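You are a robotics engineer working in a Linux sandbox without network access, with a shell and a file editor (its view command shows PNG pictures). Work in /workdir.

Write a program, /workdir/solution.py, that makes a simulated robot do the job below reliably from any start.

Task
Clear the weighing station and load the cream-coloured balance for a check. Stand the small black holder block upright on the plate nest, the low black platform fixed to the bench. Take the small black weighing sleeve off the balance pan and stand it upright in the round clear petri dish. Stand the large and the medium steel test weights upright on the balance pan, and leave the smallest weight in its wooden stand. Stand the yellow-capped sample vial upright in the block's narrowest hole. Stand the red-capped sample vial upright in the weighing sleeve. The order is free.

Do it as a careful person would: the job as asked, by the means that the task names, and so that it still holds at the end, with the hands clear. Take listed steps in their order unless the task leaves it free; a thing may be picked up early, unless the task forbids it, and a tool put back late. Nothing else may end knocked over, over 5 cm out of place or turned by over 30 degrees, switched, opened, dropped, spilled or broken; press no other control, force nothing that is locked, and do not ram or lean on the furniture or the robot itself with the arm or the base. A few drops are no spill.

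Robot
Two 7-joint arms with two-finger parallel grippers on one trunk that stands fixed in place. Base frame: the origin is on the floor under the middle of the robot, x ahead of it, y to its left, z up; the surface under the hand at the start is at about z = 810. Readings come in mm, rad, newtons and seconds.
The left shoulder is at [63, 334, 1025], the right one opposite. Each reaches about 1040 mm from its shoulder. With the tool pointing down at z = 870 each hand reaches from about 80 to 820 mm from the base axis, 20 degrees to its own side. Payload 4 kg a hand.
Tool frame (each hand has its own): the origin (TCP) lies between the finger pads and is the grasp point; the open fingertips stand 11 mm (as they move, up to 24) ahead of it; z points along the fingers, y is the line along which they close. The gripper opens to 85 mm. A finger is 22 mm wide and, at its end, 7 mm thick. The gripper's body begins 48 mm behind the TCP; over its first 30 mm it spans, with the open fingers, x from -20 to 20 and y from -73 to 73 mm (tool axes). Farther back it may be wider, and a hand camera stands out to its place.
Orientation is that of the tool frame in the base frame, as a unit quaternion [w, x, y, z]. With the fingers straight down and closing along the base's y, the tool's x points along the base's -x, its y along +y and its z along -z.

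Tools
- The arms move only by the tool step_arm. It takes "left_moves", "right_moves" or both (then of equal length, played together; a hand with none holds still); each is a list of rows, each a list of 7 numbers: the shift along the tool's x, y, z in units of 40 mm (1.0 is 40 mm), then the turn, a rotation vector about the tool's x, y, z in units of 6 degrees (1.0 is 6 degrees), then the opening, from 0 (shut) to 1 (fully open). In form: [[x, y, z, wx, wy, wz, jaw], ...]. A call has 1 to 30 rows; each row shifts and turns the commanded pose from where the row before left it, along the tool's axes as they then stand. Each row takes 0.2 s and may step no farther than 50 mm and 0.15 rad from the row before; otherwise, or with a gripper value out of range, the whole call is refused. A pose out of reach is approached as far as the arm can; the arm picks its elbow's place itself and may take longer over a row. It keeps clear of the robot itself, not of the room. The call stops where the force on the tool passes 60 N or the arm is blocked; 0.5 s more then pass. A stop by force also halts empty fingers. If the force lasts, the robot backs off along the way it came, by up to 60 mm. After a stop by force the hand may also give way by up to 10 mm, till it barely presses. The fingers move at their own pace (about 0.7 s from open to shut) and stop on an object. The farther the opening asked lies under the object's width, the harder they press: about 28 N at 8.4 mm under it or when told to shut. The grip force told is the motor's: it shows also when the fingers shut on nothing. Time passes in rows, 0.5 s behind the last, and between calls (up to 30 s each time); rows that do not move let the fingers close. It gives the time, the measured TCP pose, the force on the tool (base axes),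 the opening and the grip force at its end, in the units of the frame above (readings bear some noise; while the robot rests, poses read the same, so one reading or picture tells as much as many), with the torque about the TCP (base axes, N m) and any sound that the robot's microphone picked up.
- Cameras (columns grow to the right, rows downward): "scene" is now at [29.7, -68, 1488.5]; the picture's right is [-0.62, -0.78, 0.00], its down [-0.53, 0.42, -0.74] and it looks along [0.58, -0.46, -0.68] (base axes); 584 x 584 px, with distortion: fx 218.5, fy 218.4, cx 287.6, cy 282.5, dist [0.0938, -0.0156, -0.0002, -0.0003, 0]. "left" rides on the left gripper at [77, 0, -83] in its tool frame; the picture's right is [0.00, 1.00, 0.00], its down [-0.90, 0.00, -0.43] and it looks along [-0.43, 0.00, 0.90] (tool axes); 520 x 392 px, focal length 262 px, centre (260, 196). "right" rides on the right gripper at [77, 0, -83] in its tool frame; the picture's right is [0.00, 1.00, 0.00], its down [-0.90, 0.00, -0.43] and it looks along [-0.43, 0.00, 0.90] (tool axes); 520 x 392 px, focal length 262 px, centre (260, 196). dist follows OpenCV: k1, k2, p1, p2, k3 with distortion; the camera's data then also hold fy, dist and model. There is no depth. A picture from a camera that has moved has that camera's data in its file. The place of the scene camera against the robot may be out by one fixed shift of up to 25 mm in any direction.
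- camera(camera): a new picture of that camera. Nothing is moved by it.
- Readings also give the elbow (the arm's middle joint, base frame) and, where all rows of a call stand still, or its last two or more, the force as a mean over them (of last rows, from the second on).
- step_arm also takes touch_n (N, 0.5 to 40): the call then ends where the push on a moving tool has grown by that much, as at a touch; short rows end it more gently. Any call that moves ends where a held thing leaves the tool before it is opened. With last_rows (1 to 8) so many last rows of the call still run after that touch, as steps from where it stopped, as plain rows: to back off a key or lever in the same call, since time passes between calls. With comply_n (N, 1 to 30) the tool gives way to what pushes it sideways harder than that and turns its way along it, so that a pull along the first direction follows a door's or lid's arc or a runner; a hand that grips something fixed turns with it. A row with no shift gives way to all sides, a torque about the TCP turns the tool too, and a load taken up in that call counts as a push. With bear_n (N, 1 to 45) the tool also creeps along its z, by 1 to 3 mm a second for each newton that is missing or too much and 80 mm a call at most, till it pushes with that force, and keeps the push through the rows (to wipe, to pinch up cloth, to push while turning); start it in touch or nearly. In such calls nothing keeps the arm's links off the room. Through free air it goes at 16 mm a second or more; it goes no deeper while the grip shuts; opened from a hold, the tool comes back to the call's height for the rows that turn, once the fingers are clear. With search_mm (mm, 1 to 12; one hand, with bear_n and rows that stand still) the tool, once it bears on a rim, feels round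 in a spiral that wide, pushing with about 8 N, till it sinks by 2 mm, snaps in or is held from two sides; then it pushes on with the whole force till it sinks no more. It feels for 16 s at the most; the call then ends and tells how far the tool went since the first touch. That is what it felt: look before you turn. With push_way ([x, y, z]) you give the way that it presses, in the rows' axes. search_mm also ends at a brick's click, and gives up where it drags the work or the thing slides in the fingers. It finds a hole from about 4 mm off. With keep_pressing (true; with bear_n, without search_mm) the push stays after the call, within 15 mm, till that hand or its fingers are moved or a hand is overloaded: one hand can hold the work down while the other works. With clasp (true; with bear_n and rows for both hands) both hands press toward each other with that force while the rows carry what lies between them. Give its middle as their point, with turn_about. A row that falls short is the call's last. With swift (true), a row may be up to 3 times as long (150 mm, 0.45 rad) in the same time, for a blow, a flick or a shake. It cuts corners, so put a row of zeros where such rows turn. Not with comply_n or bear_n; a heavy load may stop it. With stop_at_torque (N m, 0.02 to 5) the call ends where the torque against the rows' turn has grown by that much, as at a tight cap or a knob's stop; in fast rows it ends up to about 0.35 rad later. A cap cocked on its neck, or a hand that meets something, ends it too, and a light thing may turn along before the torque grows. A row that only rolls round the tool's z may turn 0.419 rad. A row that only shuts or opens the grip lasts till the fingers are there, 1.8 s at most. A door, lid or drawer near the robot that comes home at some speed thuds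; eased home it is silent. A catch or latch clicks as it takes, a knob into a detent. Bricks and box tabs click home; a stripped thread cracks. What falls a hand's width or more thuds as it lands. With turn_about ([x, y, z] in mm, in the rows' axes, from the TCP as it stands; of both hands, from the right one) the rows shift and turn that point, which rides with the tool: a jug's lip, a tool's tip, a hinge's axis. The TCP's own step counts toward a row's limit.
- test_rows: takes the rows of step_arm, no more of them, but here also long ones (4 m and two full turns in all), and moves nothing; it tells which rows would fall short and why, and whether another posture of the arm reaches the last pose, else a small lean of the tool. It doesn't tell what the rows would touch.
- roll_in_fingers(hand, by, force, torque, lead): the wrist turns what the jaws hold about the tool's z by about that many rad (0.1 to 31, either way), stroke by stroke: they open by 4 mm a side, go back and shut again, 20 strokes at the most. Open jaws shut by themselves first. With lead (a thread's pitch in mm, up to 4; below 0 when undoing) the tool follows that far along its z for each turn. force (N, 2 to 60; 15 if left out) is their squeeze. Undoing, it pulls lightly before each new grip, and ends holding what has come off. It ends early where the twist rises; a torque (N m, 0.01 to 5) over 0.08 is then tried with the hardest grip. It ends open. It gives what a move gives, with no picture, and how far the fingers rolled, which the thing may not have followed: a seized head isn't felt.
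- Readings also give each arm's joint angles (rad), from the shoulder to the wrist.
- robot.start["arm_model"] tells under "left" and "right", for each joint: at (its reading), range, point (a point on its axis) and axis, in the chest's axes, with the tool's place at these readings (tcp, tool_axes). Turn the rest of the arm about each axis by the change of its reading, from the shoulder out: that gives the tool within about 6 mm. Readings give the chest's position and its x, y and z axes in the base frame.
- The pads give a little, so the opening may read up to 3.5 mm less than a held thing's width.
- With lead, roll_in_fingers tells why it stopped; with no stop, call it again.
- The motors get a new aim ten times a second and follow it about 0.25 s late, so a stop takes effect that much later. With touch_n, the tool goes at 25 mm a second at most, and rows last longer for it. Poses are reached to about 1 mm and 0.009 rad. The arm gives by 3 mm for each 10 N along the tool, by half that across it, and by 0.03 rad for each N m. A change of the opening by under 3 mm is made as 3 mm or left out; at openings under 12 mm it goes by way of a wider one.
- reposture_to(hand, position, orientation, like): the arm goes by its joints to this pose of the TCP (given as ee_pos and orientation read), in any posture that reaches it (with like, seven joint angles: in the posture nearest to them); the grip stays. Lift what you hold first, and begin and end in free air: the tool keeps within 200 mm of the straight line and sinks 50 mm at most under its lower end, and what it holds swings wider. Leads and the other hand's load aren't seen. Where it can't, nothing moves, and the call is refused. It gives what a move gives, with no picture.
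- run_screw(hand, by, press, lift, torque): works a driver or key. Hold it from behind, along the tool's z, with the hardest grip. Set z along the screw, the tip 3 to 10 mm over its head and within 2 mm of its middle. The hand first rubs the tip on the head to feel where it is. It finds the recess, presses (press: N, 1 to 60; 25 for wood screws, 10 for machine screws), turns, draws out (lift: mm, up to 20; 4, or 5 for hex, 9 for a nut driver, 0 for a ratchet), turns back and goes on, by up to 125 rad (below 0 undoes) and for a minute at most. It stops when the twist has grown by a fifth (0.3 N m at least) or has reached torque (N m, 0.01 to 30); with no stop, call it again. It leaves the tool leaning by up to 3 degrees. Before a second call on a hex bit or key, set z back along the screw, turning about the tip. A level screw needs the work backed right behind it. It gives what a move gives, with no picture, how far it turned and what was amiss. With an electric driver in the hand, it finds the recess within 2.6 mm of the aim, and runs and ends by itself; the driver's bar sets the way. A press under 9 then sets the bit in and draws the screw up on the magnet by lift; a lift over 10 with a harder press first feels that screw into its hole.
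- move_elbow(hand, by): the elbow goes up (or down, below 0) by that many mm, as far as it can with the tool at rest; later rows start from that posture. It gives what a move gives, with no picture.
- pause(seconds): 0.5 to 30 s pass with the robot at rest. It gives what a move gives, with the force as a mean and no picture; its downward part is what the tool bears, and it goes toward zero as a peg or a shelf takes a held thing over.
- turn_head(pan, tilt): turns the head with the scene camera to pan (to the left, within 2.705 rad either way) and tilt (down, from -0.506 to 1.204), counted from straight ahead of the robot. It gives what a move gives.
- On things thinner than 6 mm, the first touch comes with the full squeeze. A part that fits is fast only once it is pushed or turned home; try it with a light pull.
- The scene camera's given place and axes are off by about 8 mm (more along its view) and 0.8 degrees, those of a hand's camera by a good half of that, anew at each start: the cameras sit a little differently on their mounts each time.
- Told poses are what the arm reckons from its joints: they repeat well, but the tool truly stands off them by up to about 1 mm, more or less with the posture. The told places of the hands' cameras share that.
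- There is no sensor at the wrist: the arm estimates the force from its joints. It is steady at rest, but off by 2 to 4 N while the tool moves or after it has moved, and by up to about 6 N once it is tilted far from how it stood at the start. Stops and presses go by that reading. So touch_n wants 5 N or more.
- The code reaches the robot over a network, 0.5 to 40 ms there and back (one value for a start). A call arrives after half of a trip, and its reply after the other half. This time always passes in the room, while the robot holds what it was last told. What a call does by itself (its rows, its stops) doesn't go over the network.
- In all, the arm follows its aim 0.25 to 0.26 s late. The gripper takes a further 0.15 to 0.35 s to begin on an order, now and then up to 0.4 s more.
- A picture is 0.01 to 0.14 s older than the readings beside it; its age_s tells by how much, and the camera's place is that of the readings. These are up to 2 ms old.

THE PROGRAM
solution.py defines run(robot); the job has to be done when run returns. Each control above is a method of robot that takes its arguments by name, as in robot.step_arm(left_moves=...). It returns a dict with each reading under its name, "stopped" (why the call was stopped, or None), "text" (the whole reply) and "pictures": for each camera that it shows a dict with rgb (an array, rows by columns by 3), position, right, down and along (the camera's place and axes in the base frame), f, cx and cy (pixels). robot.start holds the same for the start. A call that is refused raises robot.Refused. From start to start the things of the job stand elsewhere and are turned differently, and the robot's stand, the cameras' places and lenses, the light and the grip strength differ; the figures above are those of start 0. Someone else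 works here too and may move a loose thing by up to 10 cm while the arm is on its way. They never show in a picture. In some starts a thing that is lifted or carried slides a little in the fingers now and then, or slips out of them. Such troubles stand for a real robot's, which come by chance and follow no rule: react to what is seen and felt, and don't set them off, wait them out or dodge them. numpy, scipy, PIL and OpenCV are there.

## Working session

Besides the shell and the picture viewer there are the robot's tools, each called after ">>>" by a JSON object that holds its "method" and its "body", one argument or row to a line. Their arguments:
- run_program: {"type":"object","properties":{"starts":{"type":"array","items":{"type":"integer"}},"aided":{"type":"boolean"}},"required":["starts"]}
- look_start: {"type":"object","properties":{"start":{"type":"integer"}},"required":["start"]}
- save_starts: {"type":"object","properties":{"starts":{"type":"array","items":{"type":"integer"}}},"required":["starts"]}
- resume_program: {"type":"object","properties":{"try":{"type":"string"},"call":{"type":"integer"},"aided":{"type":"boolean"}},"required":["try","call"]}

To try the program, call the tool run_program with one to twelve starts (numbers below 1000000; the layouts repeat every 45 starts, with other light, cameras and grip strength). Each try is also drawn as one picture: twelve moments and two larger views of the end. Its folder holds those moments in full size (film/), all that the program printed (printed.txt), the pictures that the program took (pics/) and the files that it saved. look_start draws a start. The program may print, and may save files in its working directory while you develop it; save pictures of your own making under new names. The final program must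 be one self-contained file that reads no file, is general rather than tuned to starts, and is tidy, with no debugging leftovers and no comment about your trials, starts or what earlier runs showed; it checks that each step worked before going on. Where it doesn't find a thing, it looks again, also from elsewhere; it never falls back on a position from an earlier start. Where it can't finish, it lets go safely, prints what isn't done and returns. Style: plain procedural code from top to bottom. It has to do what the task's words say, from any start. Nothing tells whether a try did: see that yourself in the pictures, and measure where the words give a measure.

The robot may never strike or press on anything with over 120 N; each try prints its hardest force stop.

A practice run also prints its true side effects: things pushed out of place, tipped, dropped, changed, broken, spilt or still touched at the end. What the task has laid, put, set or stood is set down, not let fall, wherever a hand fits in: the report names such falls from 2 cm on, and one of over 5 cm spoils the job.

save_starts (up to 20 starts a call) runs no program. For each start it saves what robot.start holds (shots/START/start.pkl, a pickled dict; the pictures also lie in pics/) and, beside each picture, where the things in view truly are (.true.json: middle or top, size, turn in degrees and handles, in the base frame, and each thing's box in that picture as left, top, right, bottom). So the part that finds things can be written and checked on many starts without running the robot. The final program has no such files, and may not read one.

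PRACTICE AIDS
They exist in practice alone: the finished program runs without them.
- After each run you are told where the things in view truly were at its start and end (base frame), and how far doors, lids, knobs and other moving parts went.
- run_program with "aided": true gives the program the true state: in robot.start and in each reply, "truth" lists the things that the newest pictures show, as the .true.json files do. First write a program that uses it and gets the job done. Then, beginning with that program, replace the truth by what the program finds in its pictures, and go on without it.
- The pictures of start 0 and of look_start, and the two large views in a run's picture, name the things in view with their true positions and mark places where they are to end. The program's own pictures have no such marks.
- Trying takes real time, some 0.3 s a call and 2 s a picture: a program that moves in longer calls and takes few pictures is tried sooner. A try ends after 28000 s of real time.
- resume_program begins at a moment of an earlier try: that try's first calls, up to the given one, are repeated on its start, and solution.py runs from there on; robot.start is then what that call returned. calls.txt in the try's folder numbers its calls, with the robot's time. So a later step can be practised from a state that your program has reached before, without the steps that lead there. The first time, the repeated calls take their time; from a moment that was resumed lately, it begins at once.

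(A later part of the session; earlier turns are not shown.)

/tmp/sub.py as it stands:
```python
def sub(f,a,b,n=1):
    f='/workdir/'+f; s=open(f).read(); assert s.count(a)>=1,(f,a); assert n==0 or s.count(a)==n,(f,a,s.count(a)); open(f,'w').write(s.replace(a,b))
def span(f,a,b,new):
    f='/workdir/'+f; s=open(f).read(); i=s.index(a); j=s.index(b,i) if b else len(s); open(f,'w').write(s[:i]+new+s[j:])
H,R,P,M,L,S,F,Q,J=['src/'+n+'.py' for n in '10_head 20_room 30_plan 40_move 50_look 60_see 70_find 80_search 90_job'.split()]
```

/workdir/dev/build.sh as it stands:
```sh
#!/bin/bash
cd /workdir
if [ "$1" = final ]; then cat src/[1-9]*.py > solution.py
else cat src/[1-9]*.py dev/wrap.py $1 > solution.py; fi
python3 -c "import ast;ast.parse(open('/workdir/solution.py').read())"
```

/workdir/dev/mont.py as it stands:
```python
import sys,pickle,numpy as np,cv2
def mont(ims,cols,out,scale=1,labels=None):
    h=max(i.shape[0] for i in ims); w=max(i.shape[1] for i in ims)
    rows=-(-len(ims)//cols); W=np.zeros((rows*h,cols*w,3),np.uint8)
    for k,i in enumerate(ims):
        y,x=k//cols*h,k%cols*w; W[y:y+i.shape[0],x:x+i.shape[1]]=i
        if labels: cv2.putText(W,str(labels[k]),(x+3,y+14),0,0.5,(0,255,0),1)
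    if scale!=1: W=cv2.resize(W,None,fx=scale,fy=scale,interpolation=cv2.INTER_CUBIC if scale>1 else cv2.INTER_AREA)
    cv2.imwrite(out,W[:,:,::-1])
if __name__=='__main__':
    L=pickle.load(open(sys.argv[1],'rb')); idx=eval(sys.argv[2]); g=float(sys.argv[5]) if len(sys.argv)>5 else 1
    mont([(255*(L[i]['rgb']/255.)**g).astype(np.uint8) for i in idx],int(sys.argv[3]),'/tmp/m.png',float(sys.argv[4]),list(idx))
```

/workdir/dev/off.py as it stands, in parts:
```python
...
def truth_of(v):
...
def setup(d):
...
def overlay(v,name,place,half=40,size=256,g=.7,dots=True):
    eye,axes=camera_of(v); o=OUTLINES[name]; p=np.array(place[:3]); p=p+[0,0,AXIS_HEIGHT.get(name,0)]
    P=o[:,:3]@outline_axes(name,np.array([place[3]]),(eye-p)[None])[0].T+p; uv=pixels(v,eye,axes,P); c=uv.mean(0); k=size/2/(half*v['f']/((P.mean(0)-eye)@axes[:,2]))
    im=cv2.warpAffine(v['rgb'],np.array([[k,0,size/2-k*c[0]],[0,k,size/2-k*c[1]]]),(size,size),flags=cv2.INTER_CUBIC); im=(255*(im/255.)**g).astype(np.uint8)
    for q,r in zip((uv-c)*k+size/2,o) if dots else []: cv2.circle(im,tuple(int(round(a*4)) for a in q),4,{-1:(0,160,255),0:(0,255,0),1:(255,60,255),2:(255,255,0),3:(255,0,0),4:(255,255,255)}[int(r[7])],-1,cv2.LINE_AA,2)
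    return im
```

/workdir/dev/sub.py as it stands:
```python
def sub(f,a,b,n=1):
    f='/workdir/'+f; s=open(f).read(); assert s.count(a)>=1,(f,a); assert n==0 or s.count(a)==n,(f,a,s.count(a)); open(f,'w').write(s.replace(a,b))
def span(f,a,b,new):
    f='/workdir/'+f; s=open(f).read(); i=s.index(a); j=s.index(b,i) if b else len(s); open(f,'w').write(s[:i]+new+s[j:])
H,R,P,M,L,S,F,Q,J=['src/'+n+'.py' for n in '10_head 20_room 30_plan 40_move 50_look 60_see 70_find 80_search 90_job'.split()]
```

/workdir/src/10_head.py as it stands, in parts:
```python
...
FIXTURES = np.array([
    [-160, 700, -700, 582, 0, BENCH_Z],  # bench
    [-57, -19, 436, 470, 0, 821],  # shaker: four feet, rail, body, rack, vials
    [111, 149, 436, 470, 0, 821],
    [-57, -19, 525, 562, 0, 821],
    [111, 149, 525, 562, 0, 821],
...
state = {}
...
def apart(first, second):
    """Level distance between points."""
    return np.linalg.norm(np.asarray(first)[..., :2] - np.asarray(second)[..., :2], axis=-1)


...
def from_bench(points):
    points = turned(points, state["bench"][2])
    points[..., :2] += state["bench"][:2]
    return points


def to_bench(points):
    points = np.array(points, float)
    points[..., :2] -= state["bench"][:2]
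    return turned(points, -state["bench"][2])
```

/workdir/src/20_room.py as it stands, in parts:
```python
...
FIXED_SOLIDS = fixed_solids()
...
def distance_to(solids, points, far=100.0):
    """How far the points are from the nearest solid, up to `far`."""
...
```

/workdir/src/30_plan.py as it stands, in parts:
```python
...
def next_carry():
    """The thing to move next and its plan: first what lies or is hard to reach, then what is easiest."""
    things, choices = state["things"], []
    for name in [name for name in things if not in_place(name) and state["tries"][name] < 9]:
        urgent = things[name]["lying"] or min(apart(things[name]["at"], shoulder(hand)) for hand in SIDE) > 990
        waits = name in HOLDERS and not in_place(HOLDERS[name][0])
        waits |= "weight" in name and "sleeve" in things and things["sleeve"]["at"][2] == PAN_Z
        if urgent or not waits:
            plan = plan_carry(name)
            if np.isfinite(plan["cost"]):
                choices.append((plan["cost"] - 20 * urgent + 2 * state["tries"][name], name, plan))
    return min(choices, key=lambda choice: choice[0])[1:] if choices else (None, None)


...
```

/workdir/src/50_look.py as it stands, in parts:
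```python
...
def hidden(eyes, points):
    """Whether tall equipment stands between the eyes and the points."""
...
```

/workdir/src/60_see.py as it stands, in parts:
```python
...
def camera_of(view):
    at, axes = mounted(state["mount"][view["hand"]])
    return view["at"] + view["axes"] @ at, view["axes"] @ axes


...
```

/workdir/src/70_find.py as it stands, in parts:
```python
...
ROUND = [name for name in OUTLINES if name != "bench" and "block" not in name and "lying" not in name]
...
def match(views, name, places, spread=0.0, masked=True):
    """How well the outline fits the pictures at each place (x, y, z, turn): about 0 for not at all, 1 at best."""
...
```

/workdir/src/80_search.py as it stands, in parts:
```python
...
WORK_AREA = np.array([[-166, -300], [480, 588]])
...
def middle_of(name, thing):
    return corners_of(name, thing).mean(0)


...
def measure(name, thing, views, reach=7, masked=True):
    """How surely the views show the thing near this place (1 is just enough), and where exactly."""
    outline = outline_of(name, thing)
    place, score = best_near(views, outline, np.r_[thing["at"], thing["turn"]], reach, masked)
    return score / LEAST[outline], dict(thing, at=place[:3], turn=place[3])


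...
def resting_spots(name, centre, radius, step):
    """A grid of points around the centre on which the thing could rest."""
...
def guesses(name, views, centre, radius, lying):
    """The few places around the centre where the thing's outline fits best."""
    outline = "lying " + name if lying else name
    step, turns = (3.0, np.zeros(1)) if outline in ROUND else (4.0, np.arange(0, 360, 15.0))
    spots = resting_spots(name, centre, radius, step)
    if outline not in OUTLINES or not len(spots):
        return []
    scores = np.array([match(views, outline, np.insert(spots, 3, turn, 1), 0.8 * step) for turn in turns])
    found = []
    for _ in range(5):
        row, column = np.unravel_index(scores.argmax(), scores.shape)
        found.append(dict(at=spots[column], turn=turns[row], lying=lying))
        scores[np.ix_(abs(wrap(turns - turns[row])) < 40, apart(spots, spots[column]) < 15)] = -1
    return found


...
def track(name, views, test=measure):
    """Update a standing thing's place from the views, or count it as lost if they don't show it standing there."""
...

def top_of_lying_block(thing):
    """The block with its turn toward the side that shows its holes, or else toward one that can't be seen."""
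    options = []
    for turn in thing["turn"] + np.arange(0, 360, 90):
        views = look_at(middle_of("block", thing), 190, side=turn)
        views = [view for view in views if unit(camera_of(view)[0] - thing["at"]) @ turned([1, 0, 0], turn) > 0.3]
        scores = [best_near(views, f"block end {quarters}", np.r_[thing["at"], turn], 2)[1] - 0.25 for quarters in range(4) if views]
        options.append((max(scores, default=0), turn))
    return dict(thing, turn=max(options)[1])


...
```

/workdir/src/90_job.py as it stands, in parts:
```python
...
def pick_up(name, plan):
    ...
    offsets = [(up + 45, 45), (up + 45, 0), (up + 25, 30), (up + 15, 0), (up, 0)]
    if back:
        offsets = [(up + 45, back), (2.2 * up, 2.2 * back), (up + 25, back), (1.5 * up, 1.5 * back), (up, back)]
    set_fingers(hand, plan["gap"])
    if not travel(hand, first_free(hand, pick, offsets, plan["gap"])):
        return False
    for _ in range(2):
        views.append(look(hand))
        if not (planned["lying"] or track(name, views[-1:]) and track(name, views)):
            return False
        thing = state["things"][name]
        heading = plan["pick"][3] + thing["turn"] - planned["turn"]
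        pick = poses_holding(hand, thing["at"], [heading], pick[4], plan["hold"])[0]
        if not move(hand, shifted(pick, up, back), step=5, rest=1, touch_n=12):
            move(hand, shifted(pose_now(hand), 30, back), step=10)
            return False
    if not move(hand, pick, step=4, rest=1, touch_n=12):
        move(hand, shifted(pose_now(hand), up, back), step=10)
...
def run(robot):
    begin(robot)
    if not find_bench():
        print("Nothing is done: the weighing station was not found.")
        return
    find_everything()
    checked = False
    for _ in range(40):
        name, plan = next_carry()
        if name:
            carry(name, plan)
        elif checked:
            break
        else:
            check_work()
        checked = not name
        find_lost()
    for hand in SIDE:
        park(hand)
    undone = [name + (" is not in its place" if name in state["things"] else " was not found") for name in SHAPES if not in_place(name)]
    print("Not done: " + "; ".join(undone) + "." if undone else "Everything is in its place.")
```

```bash
cd /workdir && cat > /tmp/a.py <<'E'
exec(open('/workdir/dev/off.py').read())
V=setup('/workdir/runs/028_start3')
th=dict(at=from_bench([368.8,87.8,810]),turn=0,lying=False)
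ims=[];lab=[]
for i,v in enumerate(V[:43]):
    s,t=measure('dish',th,[v],2)
    T=truth_of(v).get('dish')
    if s>0.05:
        print(i,v['hand'],'%.2f'%s,T if T is None else to_bench(T[:3])); ims.append(overlay(v,'dish',np.r_[th['at'],0],70,dots=False)); lab.append('%d %.2f'%(i,s))
S=V[9:21]
print(measure('dish',th,S,2)[0])
for g in guesses('dish',S,from_bench(WORK_AREA.mean(0)),560,False): print(to_bench(g['at']),measure('dish',g,S,3)[0])
mont(ims,6,'/tmp/m.png',1,lab)
E
python3 /tmp/a.py
```

```text
5 right 1.30 [367.91  86.92 810.  ]
6 right 1.15 [367.91  86.92 810.  ]
11 right 1.74 [367.91  86.92 810.  ]
12 right 1.80 [367.91  86.92 810.  ]
13 right 1.59 [367.91  86.92 810.  ]
14 right 1.70 [367.91  86.92 810.  ]
16 right 1.15 [367.91  86.92 810.  ]
33 right 1.95 [367.91  86.92 810.  ]
34 right 1.81 [367.91  86.92 810.  ]
35 right 1.56 [367.91  86.92 810.  ]
36 right 1.75 [367.91  86.92 810.  ]
38 right 1.32 [367.91  86.92 810.  ]
41 right 1.68 [367.91  86.92 810.  ]
42 left 2.55 [367.91  86.92 810.  ]
1.7421465833628307
[  35.85 -293.12  810.  ] 0.8990089175526133
[ -66.04 -229.6   810.  ] 0.7416349889277726
[ 71.16 404.83 810.  ] 0.7769209054029336
[ 81.74 428.17 810.  ] 0.8102955604220466
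[ 67.03 298.76 810.  ] 0.8532511697627042
```

View /tmp/m.png

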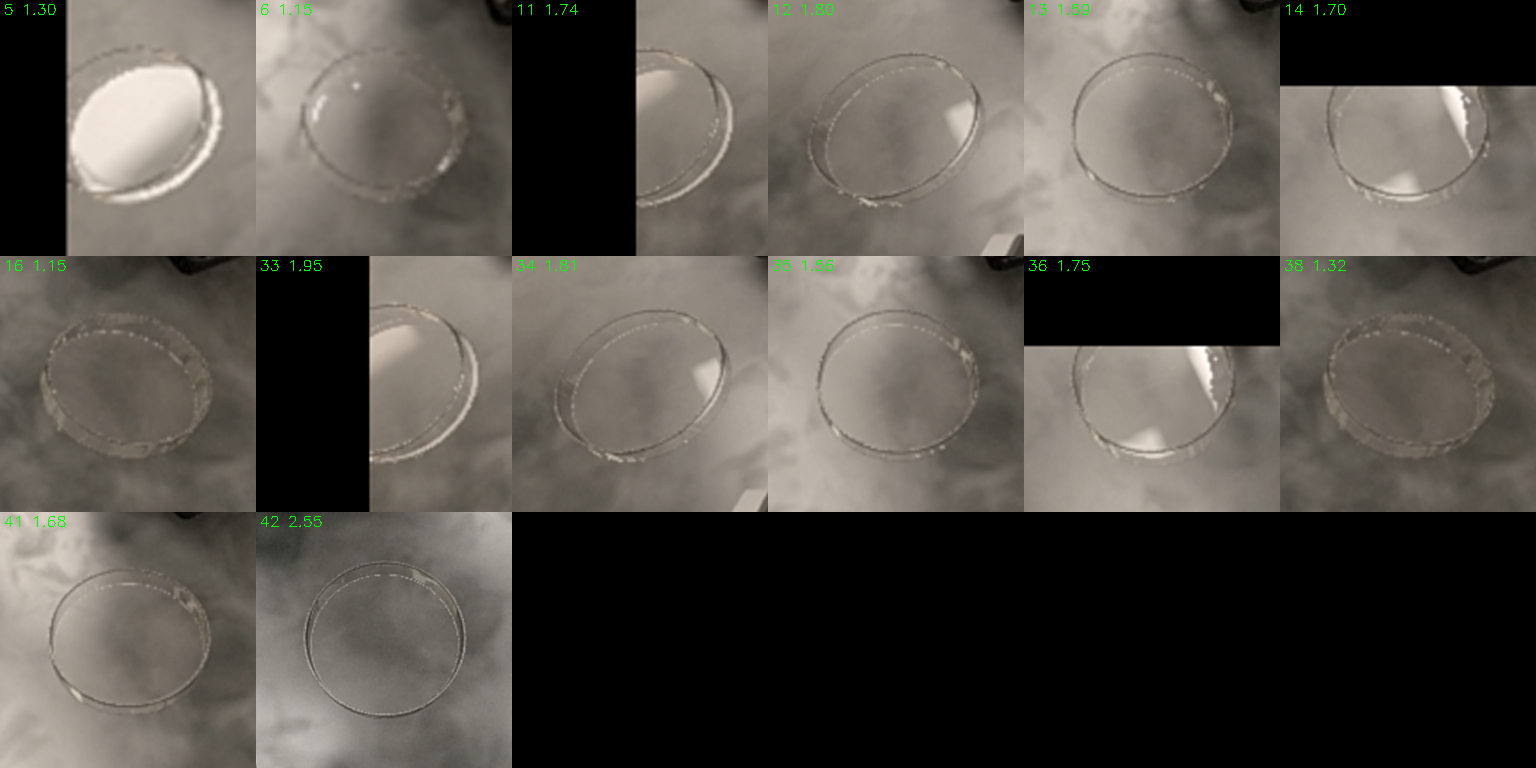

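```bash
cd /workdir && cat > /tmp/a.py <<'E'
import os
exec(open('/workdir/dev/off.py').read())
ds=[d for d in sorted(glob.glob('/workdir/runs/02[1-9]_start*')) if os.path.exists(d+'/shots.pkl')]
ds=list({d.split('_')[-1]:d for d in ds}.values())[int(sys.argv[1])::2]
for d in ds:
    try: V=setup(d)
    except Exception as e: continue
    S=V[7:19]; T=[truth_of(v)['dish'] for v in S if 'dish' in truth_of(v)]
    if not T: continue
    T=T[-1]; out=[]
    for step,spread in ((3,2.4),(2,1.5)):
        t0=time.time(); spots=resting_spots('dish',from_bench(WORK_AREA.mean(0)),560,step)
        sc=match(S,'dish',np.insert(spots,3,0,1),spread); near=apart(spots,T)<6; far=apart(spots,T)>15
        ok=distance_to(FIXED_SOLIDS[:len(FIXTURES)],spots+[0,0,14])>30
        out.append('true %.3f false %.3f free %.3f (%.1fs)'%(sc[near].max(),sc[far].max(),sc[far&ok].max(),time.time()-t0))
    print(d[-11:],to_bench(T[:3])[:2].round(),*out,flush=True)
E
(timeout 500 python3 /tmp/a.py 0 > /tmp/o0 &  timeout 500 python3 /tmp/a.py 1 > /tmp/o1; wait); cat /tmp/o0 /tmp/o1
```

```text
Traceback (most recent call last):
  File "/tmp/a.py", line 15, in <module>
    out.append('true %.3f false %.3f free %.3f (%.1fs)'%(sc[near].max(),sc[far].max(),sc[far&ok].max(),time.time()-t0))
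                                                                                      ~~~~~~~~~~~~~~^^
ValueError: zero-size array to reduction operation maximum which has no identity
Traceback (most recent call last):
  File "/tmp/a.py", line 15, in <module>
    out.append('true %.3f false %.3f free %.3f (%.1fs)'%(sc[near].max(),sc[far].max(),sc[far&ok].max(),time.time()-t0))
                                                                                      ~~~~~~~~~~~~~~^^
ValueError: zero-size array to reduction operation maximum which has no identity
```

```bash
cd /workdir && sed -i 's/spots+\[0,0,14\])>30/spots+[0,0,39])>30/' /tmp/a.py; (timeout 500 python3 /tmp/a.py 0 > /tmp/o0 &  timeout 500 python3 /tmp/a.py 1 > /tmp/o1; wait); cat /tmp/o0 /tmp/o1
```

```text
026_start14 [390. 126.] true 0.274 false 0.212 free 0.203 (1.6s) true 0.234 false 0.169 free 0.169 (4.3s)
021_start18 [268. -95.] true 0.196 false 0.181 free 0.181 (1.5s) true 0.176 false 0.174 free 0.165 (4.4s)
026_start24 [153.  79.] true 0.258 false 0.220 free 0.220 (1.7s) true 0.274 false 0.174 free 0.162 (4.2s)
026_start29 [147. -29.] true 0.292 false 0.219 free 0.219 (1.7s) true 0.347 false 0.184 free 0.184 (4.0s)
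/029_start5 [245. 114.] true 0.267 false 0.229 free 0.229 (1.6s) true 0.239 false 0.145 free 0.145 (3.7s)
026_start26 [356.  92.] true 0.234 false 0.176 free 0.176 (1.7s) true 0.198 false 0.134 free 0.120 (4.1s)
/028_start1 [131. -46.] true 0.322 false 0.221 free 0.194 (1.6s) true 0.340 false 0.170 free 0.161 (3.7s)
028_start19 [368. -12.] true 0.323 false 0.232 free 0.232 (1.6s) true 0.387 false 0.215 free 0.215 (4.0s)
/028_start4 [76. 83.] true 0.289 false 0.207 free 0.207 (1.5s) true 0.292 false 0.172 free 0.172 (4.1s)
/027_start6 [309.  63.] true 0.387 false 0.203 free 0.203 (1.6s) true 0.332 false 0.194 free 0.173 (4.4s)
029_start42 [176. -90.] true 0.269 false 0.202 free 0.202 (1.4s) true 0.258 false 0.140 free 0.140 (3.8s)
029_start11 [309. -44.] true 0.258 false 0.205 free 0.205 (1.7s) true 0.246 false 0.156 free 0.144 (4.5s)
/029_start9 [ 58. -96.] true 0.314 false 0.243 free 0.243 (1.4s) true 0.340 false 0.234 free 0.216 (3.1s)
026_start17 [381.  84.] true 0.274 false 0.214 free 0.214 (1.6s) true 0.276 false 0.195 free 0.195 (4.6s)
021_start21 [241.  52.] true 0.372 false 0.255 free 0.244 (1.5s) true 0.375 false 0.207 free 0.198 (4.3s)
021_start27 [233. 104.] true 0.270 false 0.212 free 0.212 (1.5s) true 0.253 false 0.158 free 0.158 (4.0s)
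/028_start3 [368.  87.] true 0.178 false 0.212 free 0.212 (1.5s) true 0.183 false 0.149 free 0.149 (3.8s)
/028_start7 [218. 132.] true 0.295 false 0.199 free 0.199 (1.5s) true 0.327 false 0.157 free 0.157 (3.9s)
/027_start0 [ 225. -101.] true 0.283 false 0.209 free 0.209 (1.5s) true 0.254 false 0.152 free 0.152 (4.2s)
027_start15 [232.  54.] true 0.312 false 0.240 free 0.231 (1.4s) true 0.370 false 0.194 free 0.194 (4.0s)
/028_start2 [277. 131.] true 0.322 false 0.218 free 0.218 (1.5s) true 0.339 false 0.186 free 0.171 (3.9s)
027_start41 [121.  11.] true 0.301 false 0.221 free 0.221 (1.5s) true 0.268 false 0.168 free 0.168 (4.4s)
028_start39 [255. -55.] true 0.240 false 0.231 free 0.231 (1.5s) true 0.219 false 0.160 free 0.160 (4.0s)
029_start10 [349.  97.] true 0.273 false 0.224 free 0.219 (1.4s) true 0.260 false 0.176 free 0.174 (4.2s)
/029_start8 [134.  -4.] true 0.222 false 0.204 free 0.204 (1.7s) true 0.180 false 0.163 free 0.144 (4.2s)
```

```bash
cd /workdir && python3 - <<'E'
exec(open('dev/sub.py').read())
sub(Q,'''    step, turns = (3.0, np.zeros(1)) if outline in ROUND else (4.0, np.arange(0, 360, 15.0))
''','''    step, turns = (2.0 if name == "dish" else 3.0, np.zeros(1)) if outline in ROUND else (4.0, np.arange(0, 360, 15.0))
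''')
sub(Q,'''def top_of_lying_block(thing):''','''def still_there(name, views):
    """Whether a thing is where it was, as far as the newest view can show; a standing one's place is updated."""
    thing = state["things"][name]
    if hidden(camera_of(views[-1])[0], middle_of(name, thing)):
        return True
    if thing["lying"]:
        return measure(name, thing, views[-1:], 3)[0] > 0.5
    return track(name, views[-1:]) and track(name, views)


def top_of_lying_block(thing):''')
sub(J,'''        if not (planned["lying"] or track(name, views[-1:]) and track(name, views)):
''','''        if not still_there(name, views):
''')
sub(P,'state["tries"][name] < 9]','state["tries"][name] < 14]')
sub(J,'for _ in range(40):','for _ in range(60):')
E
dev/build.sh
```

```text
(no output)
```

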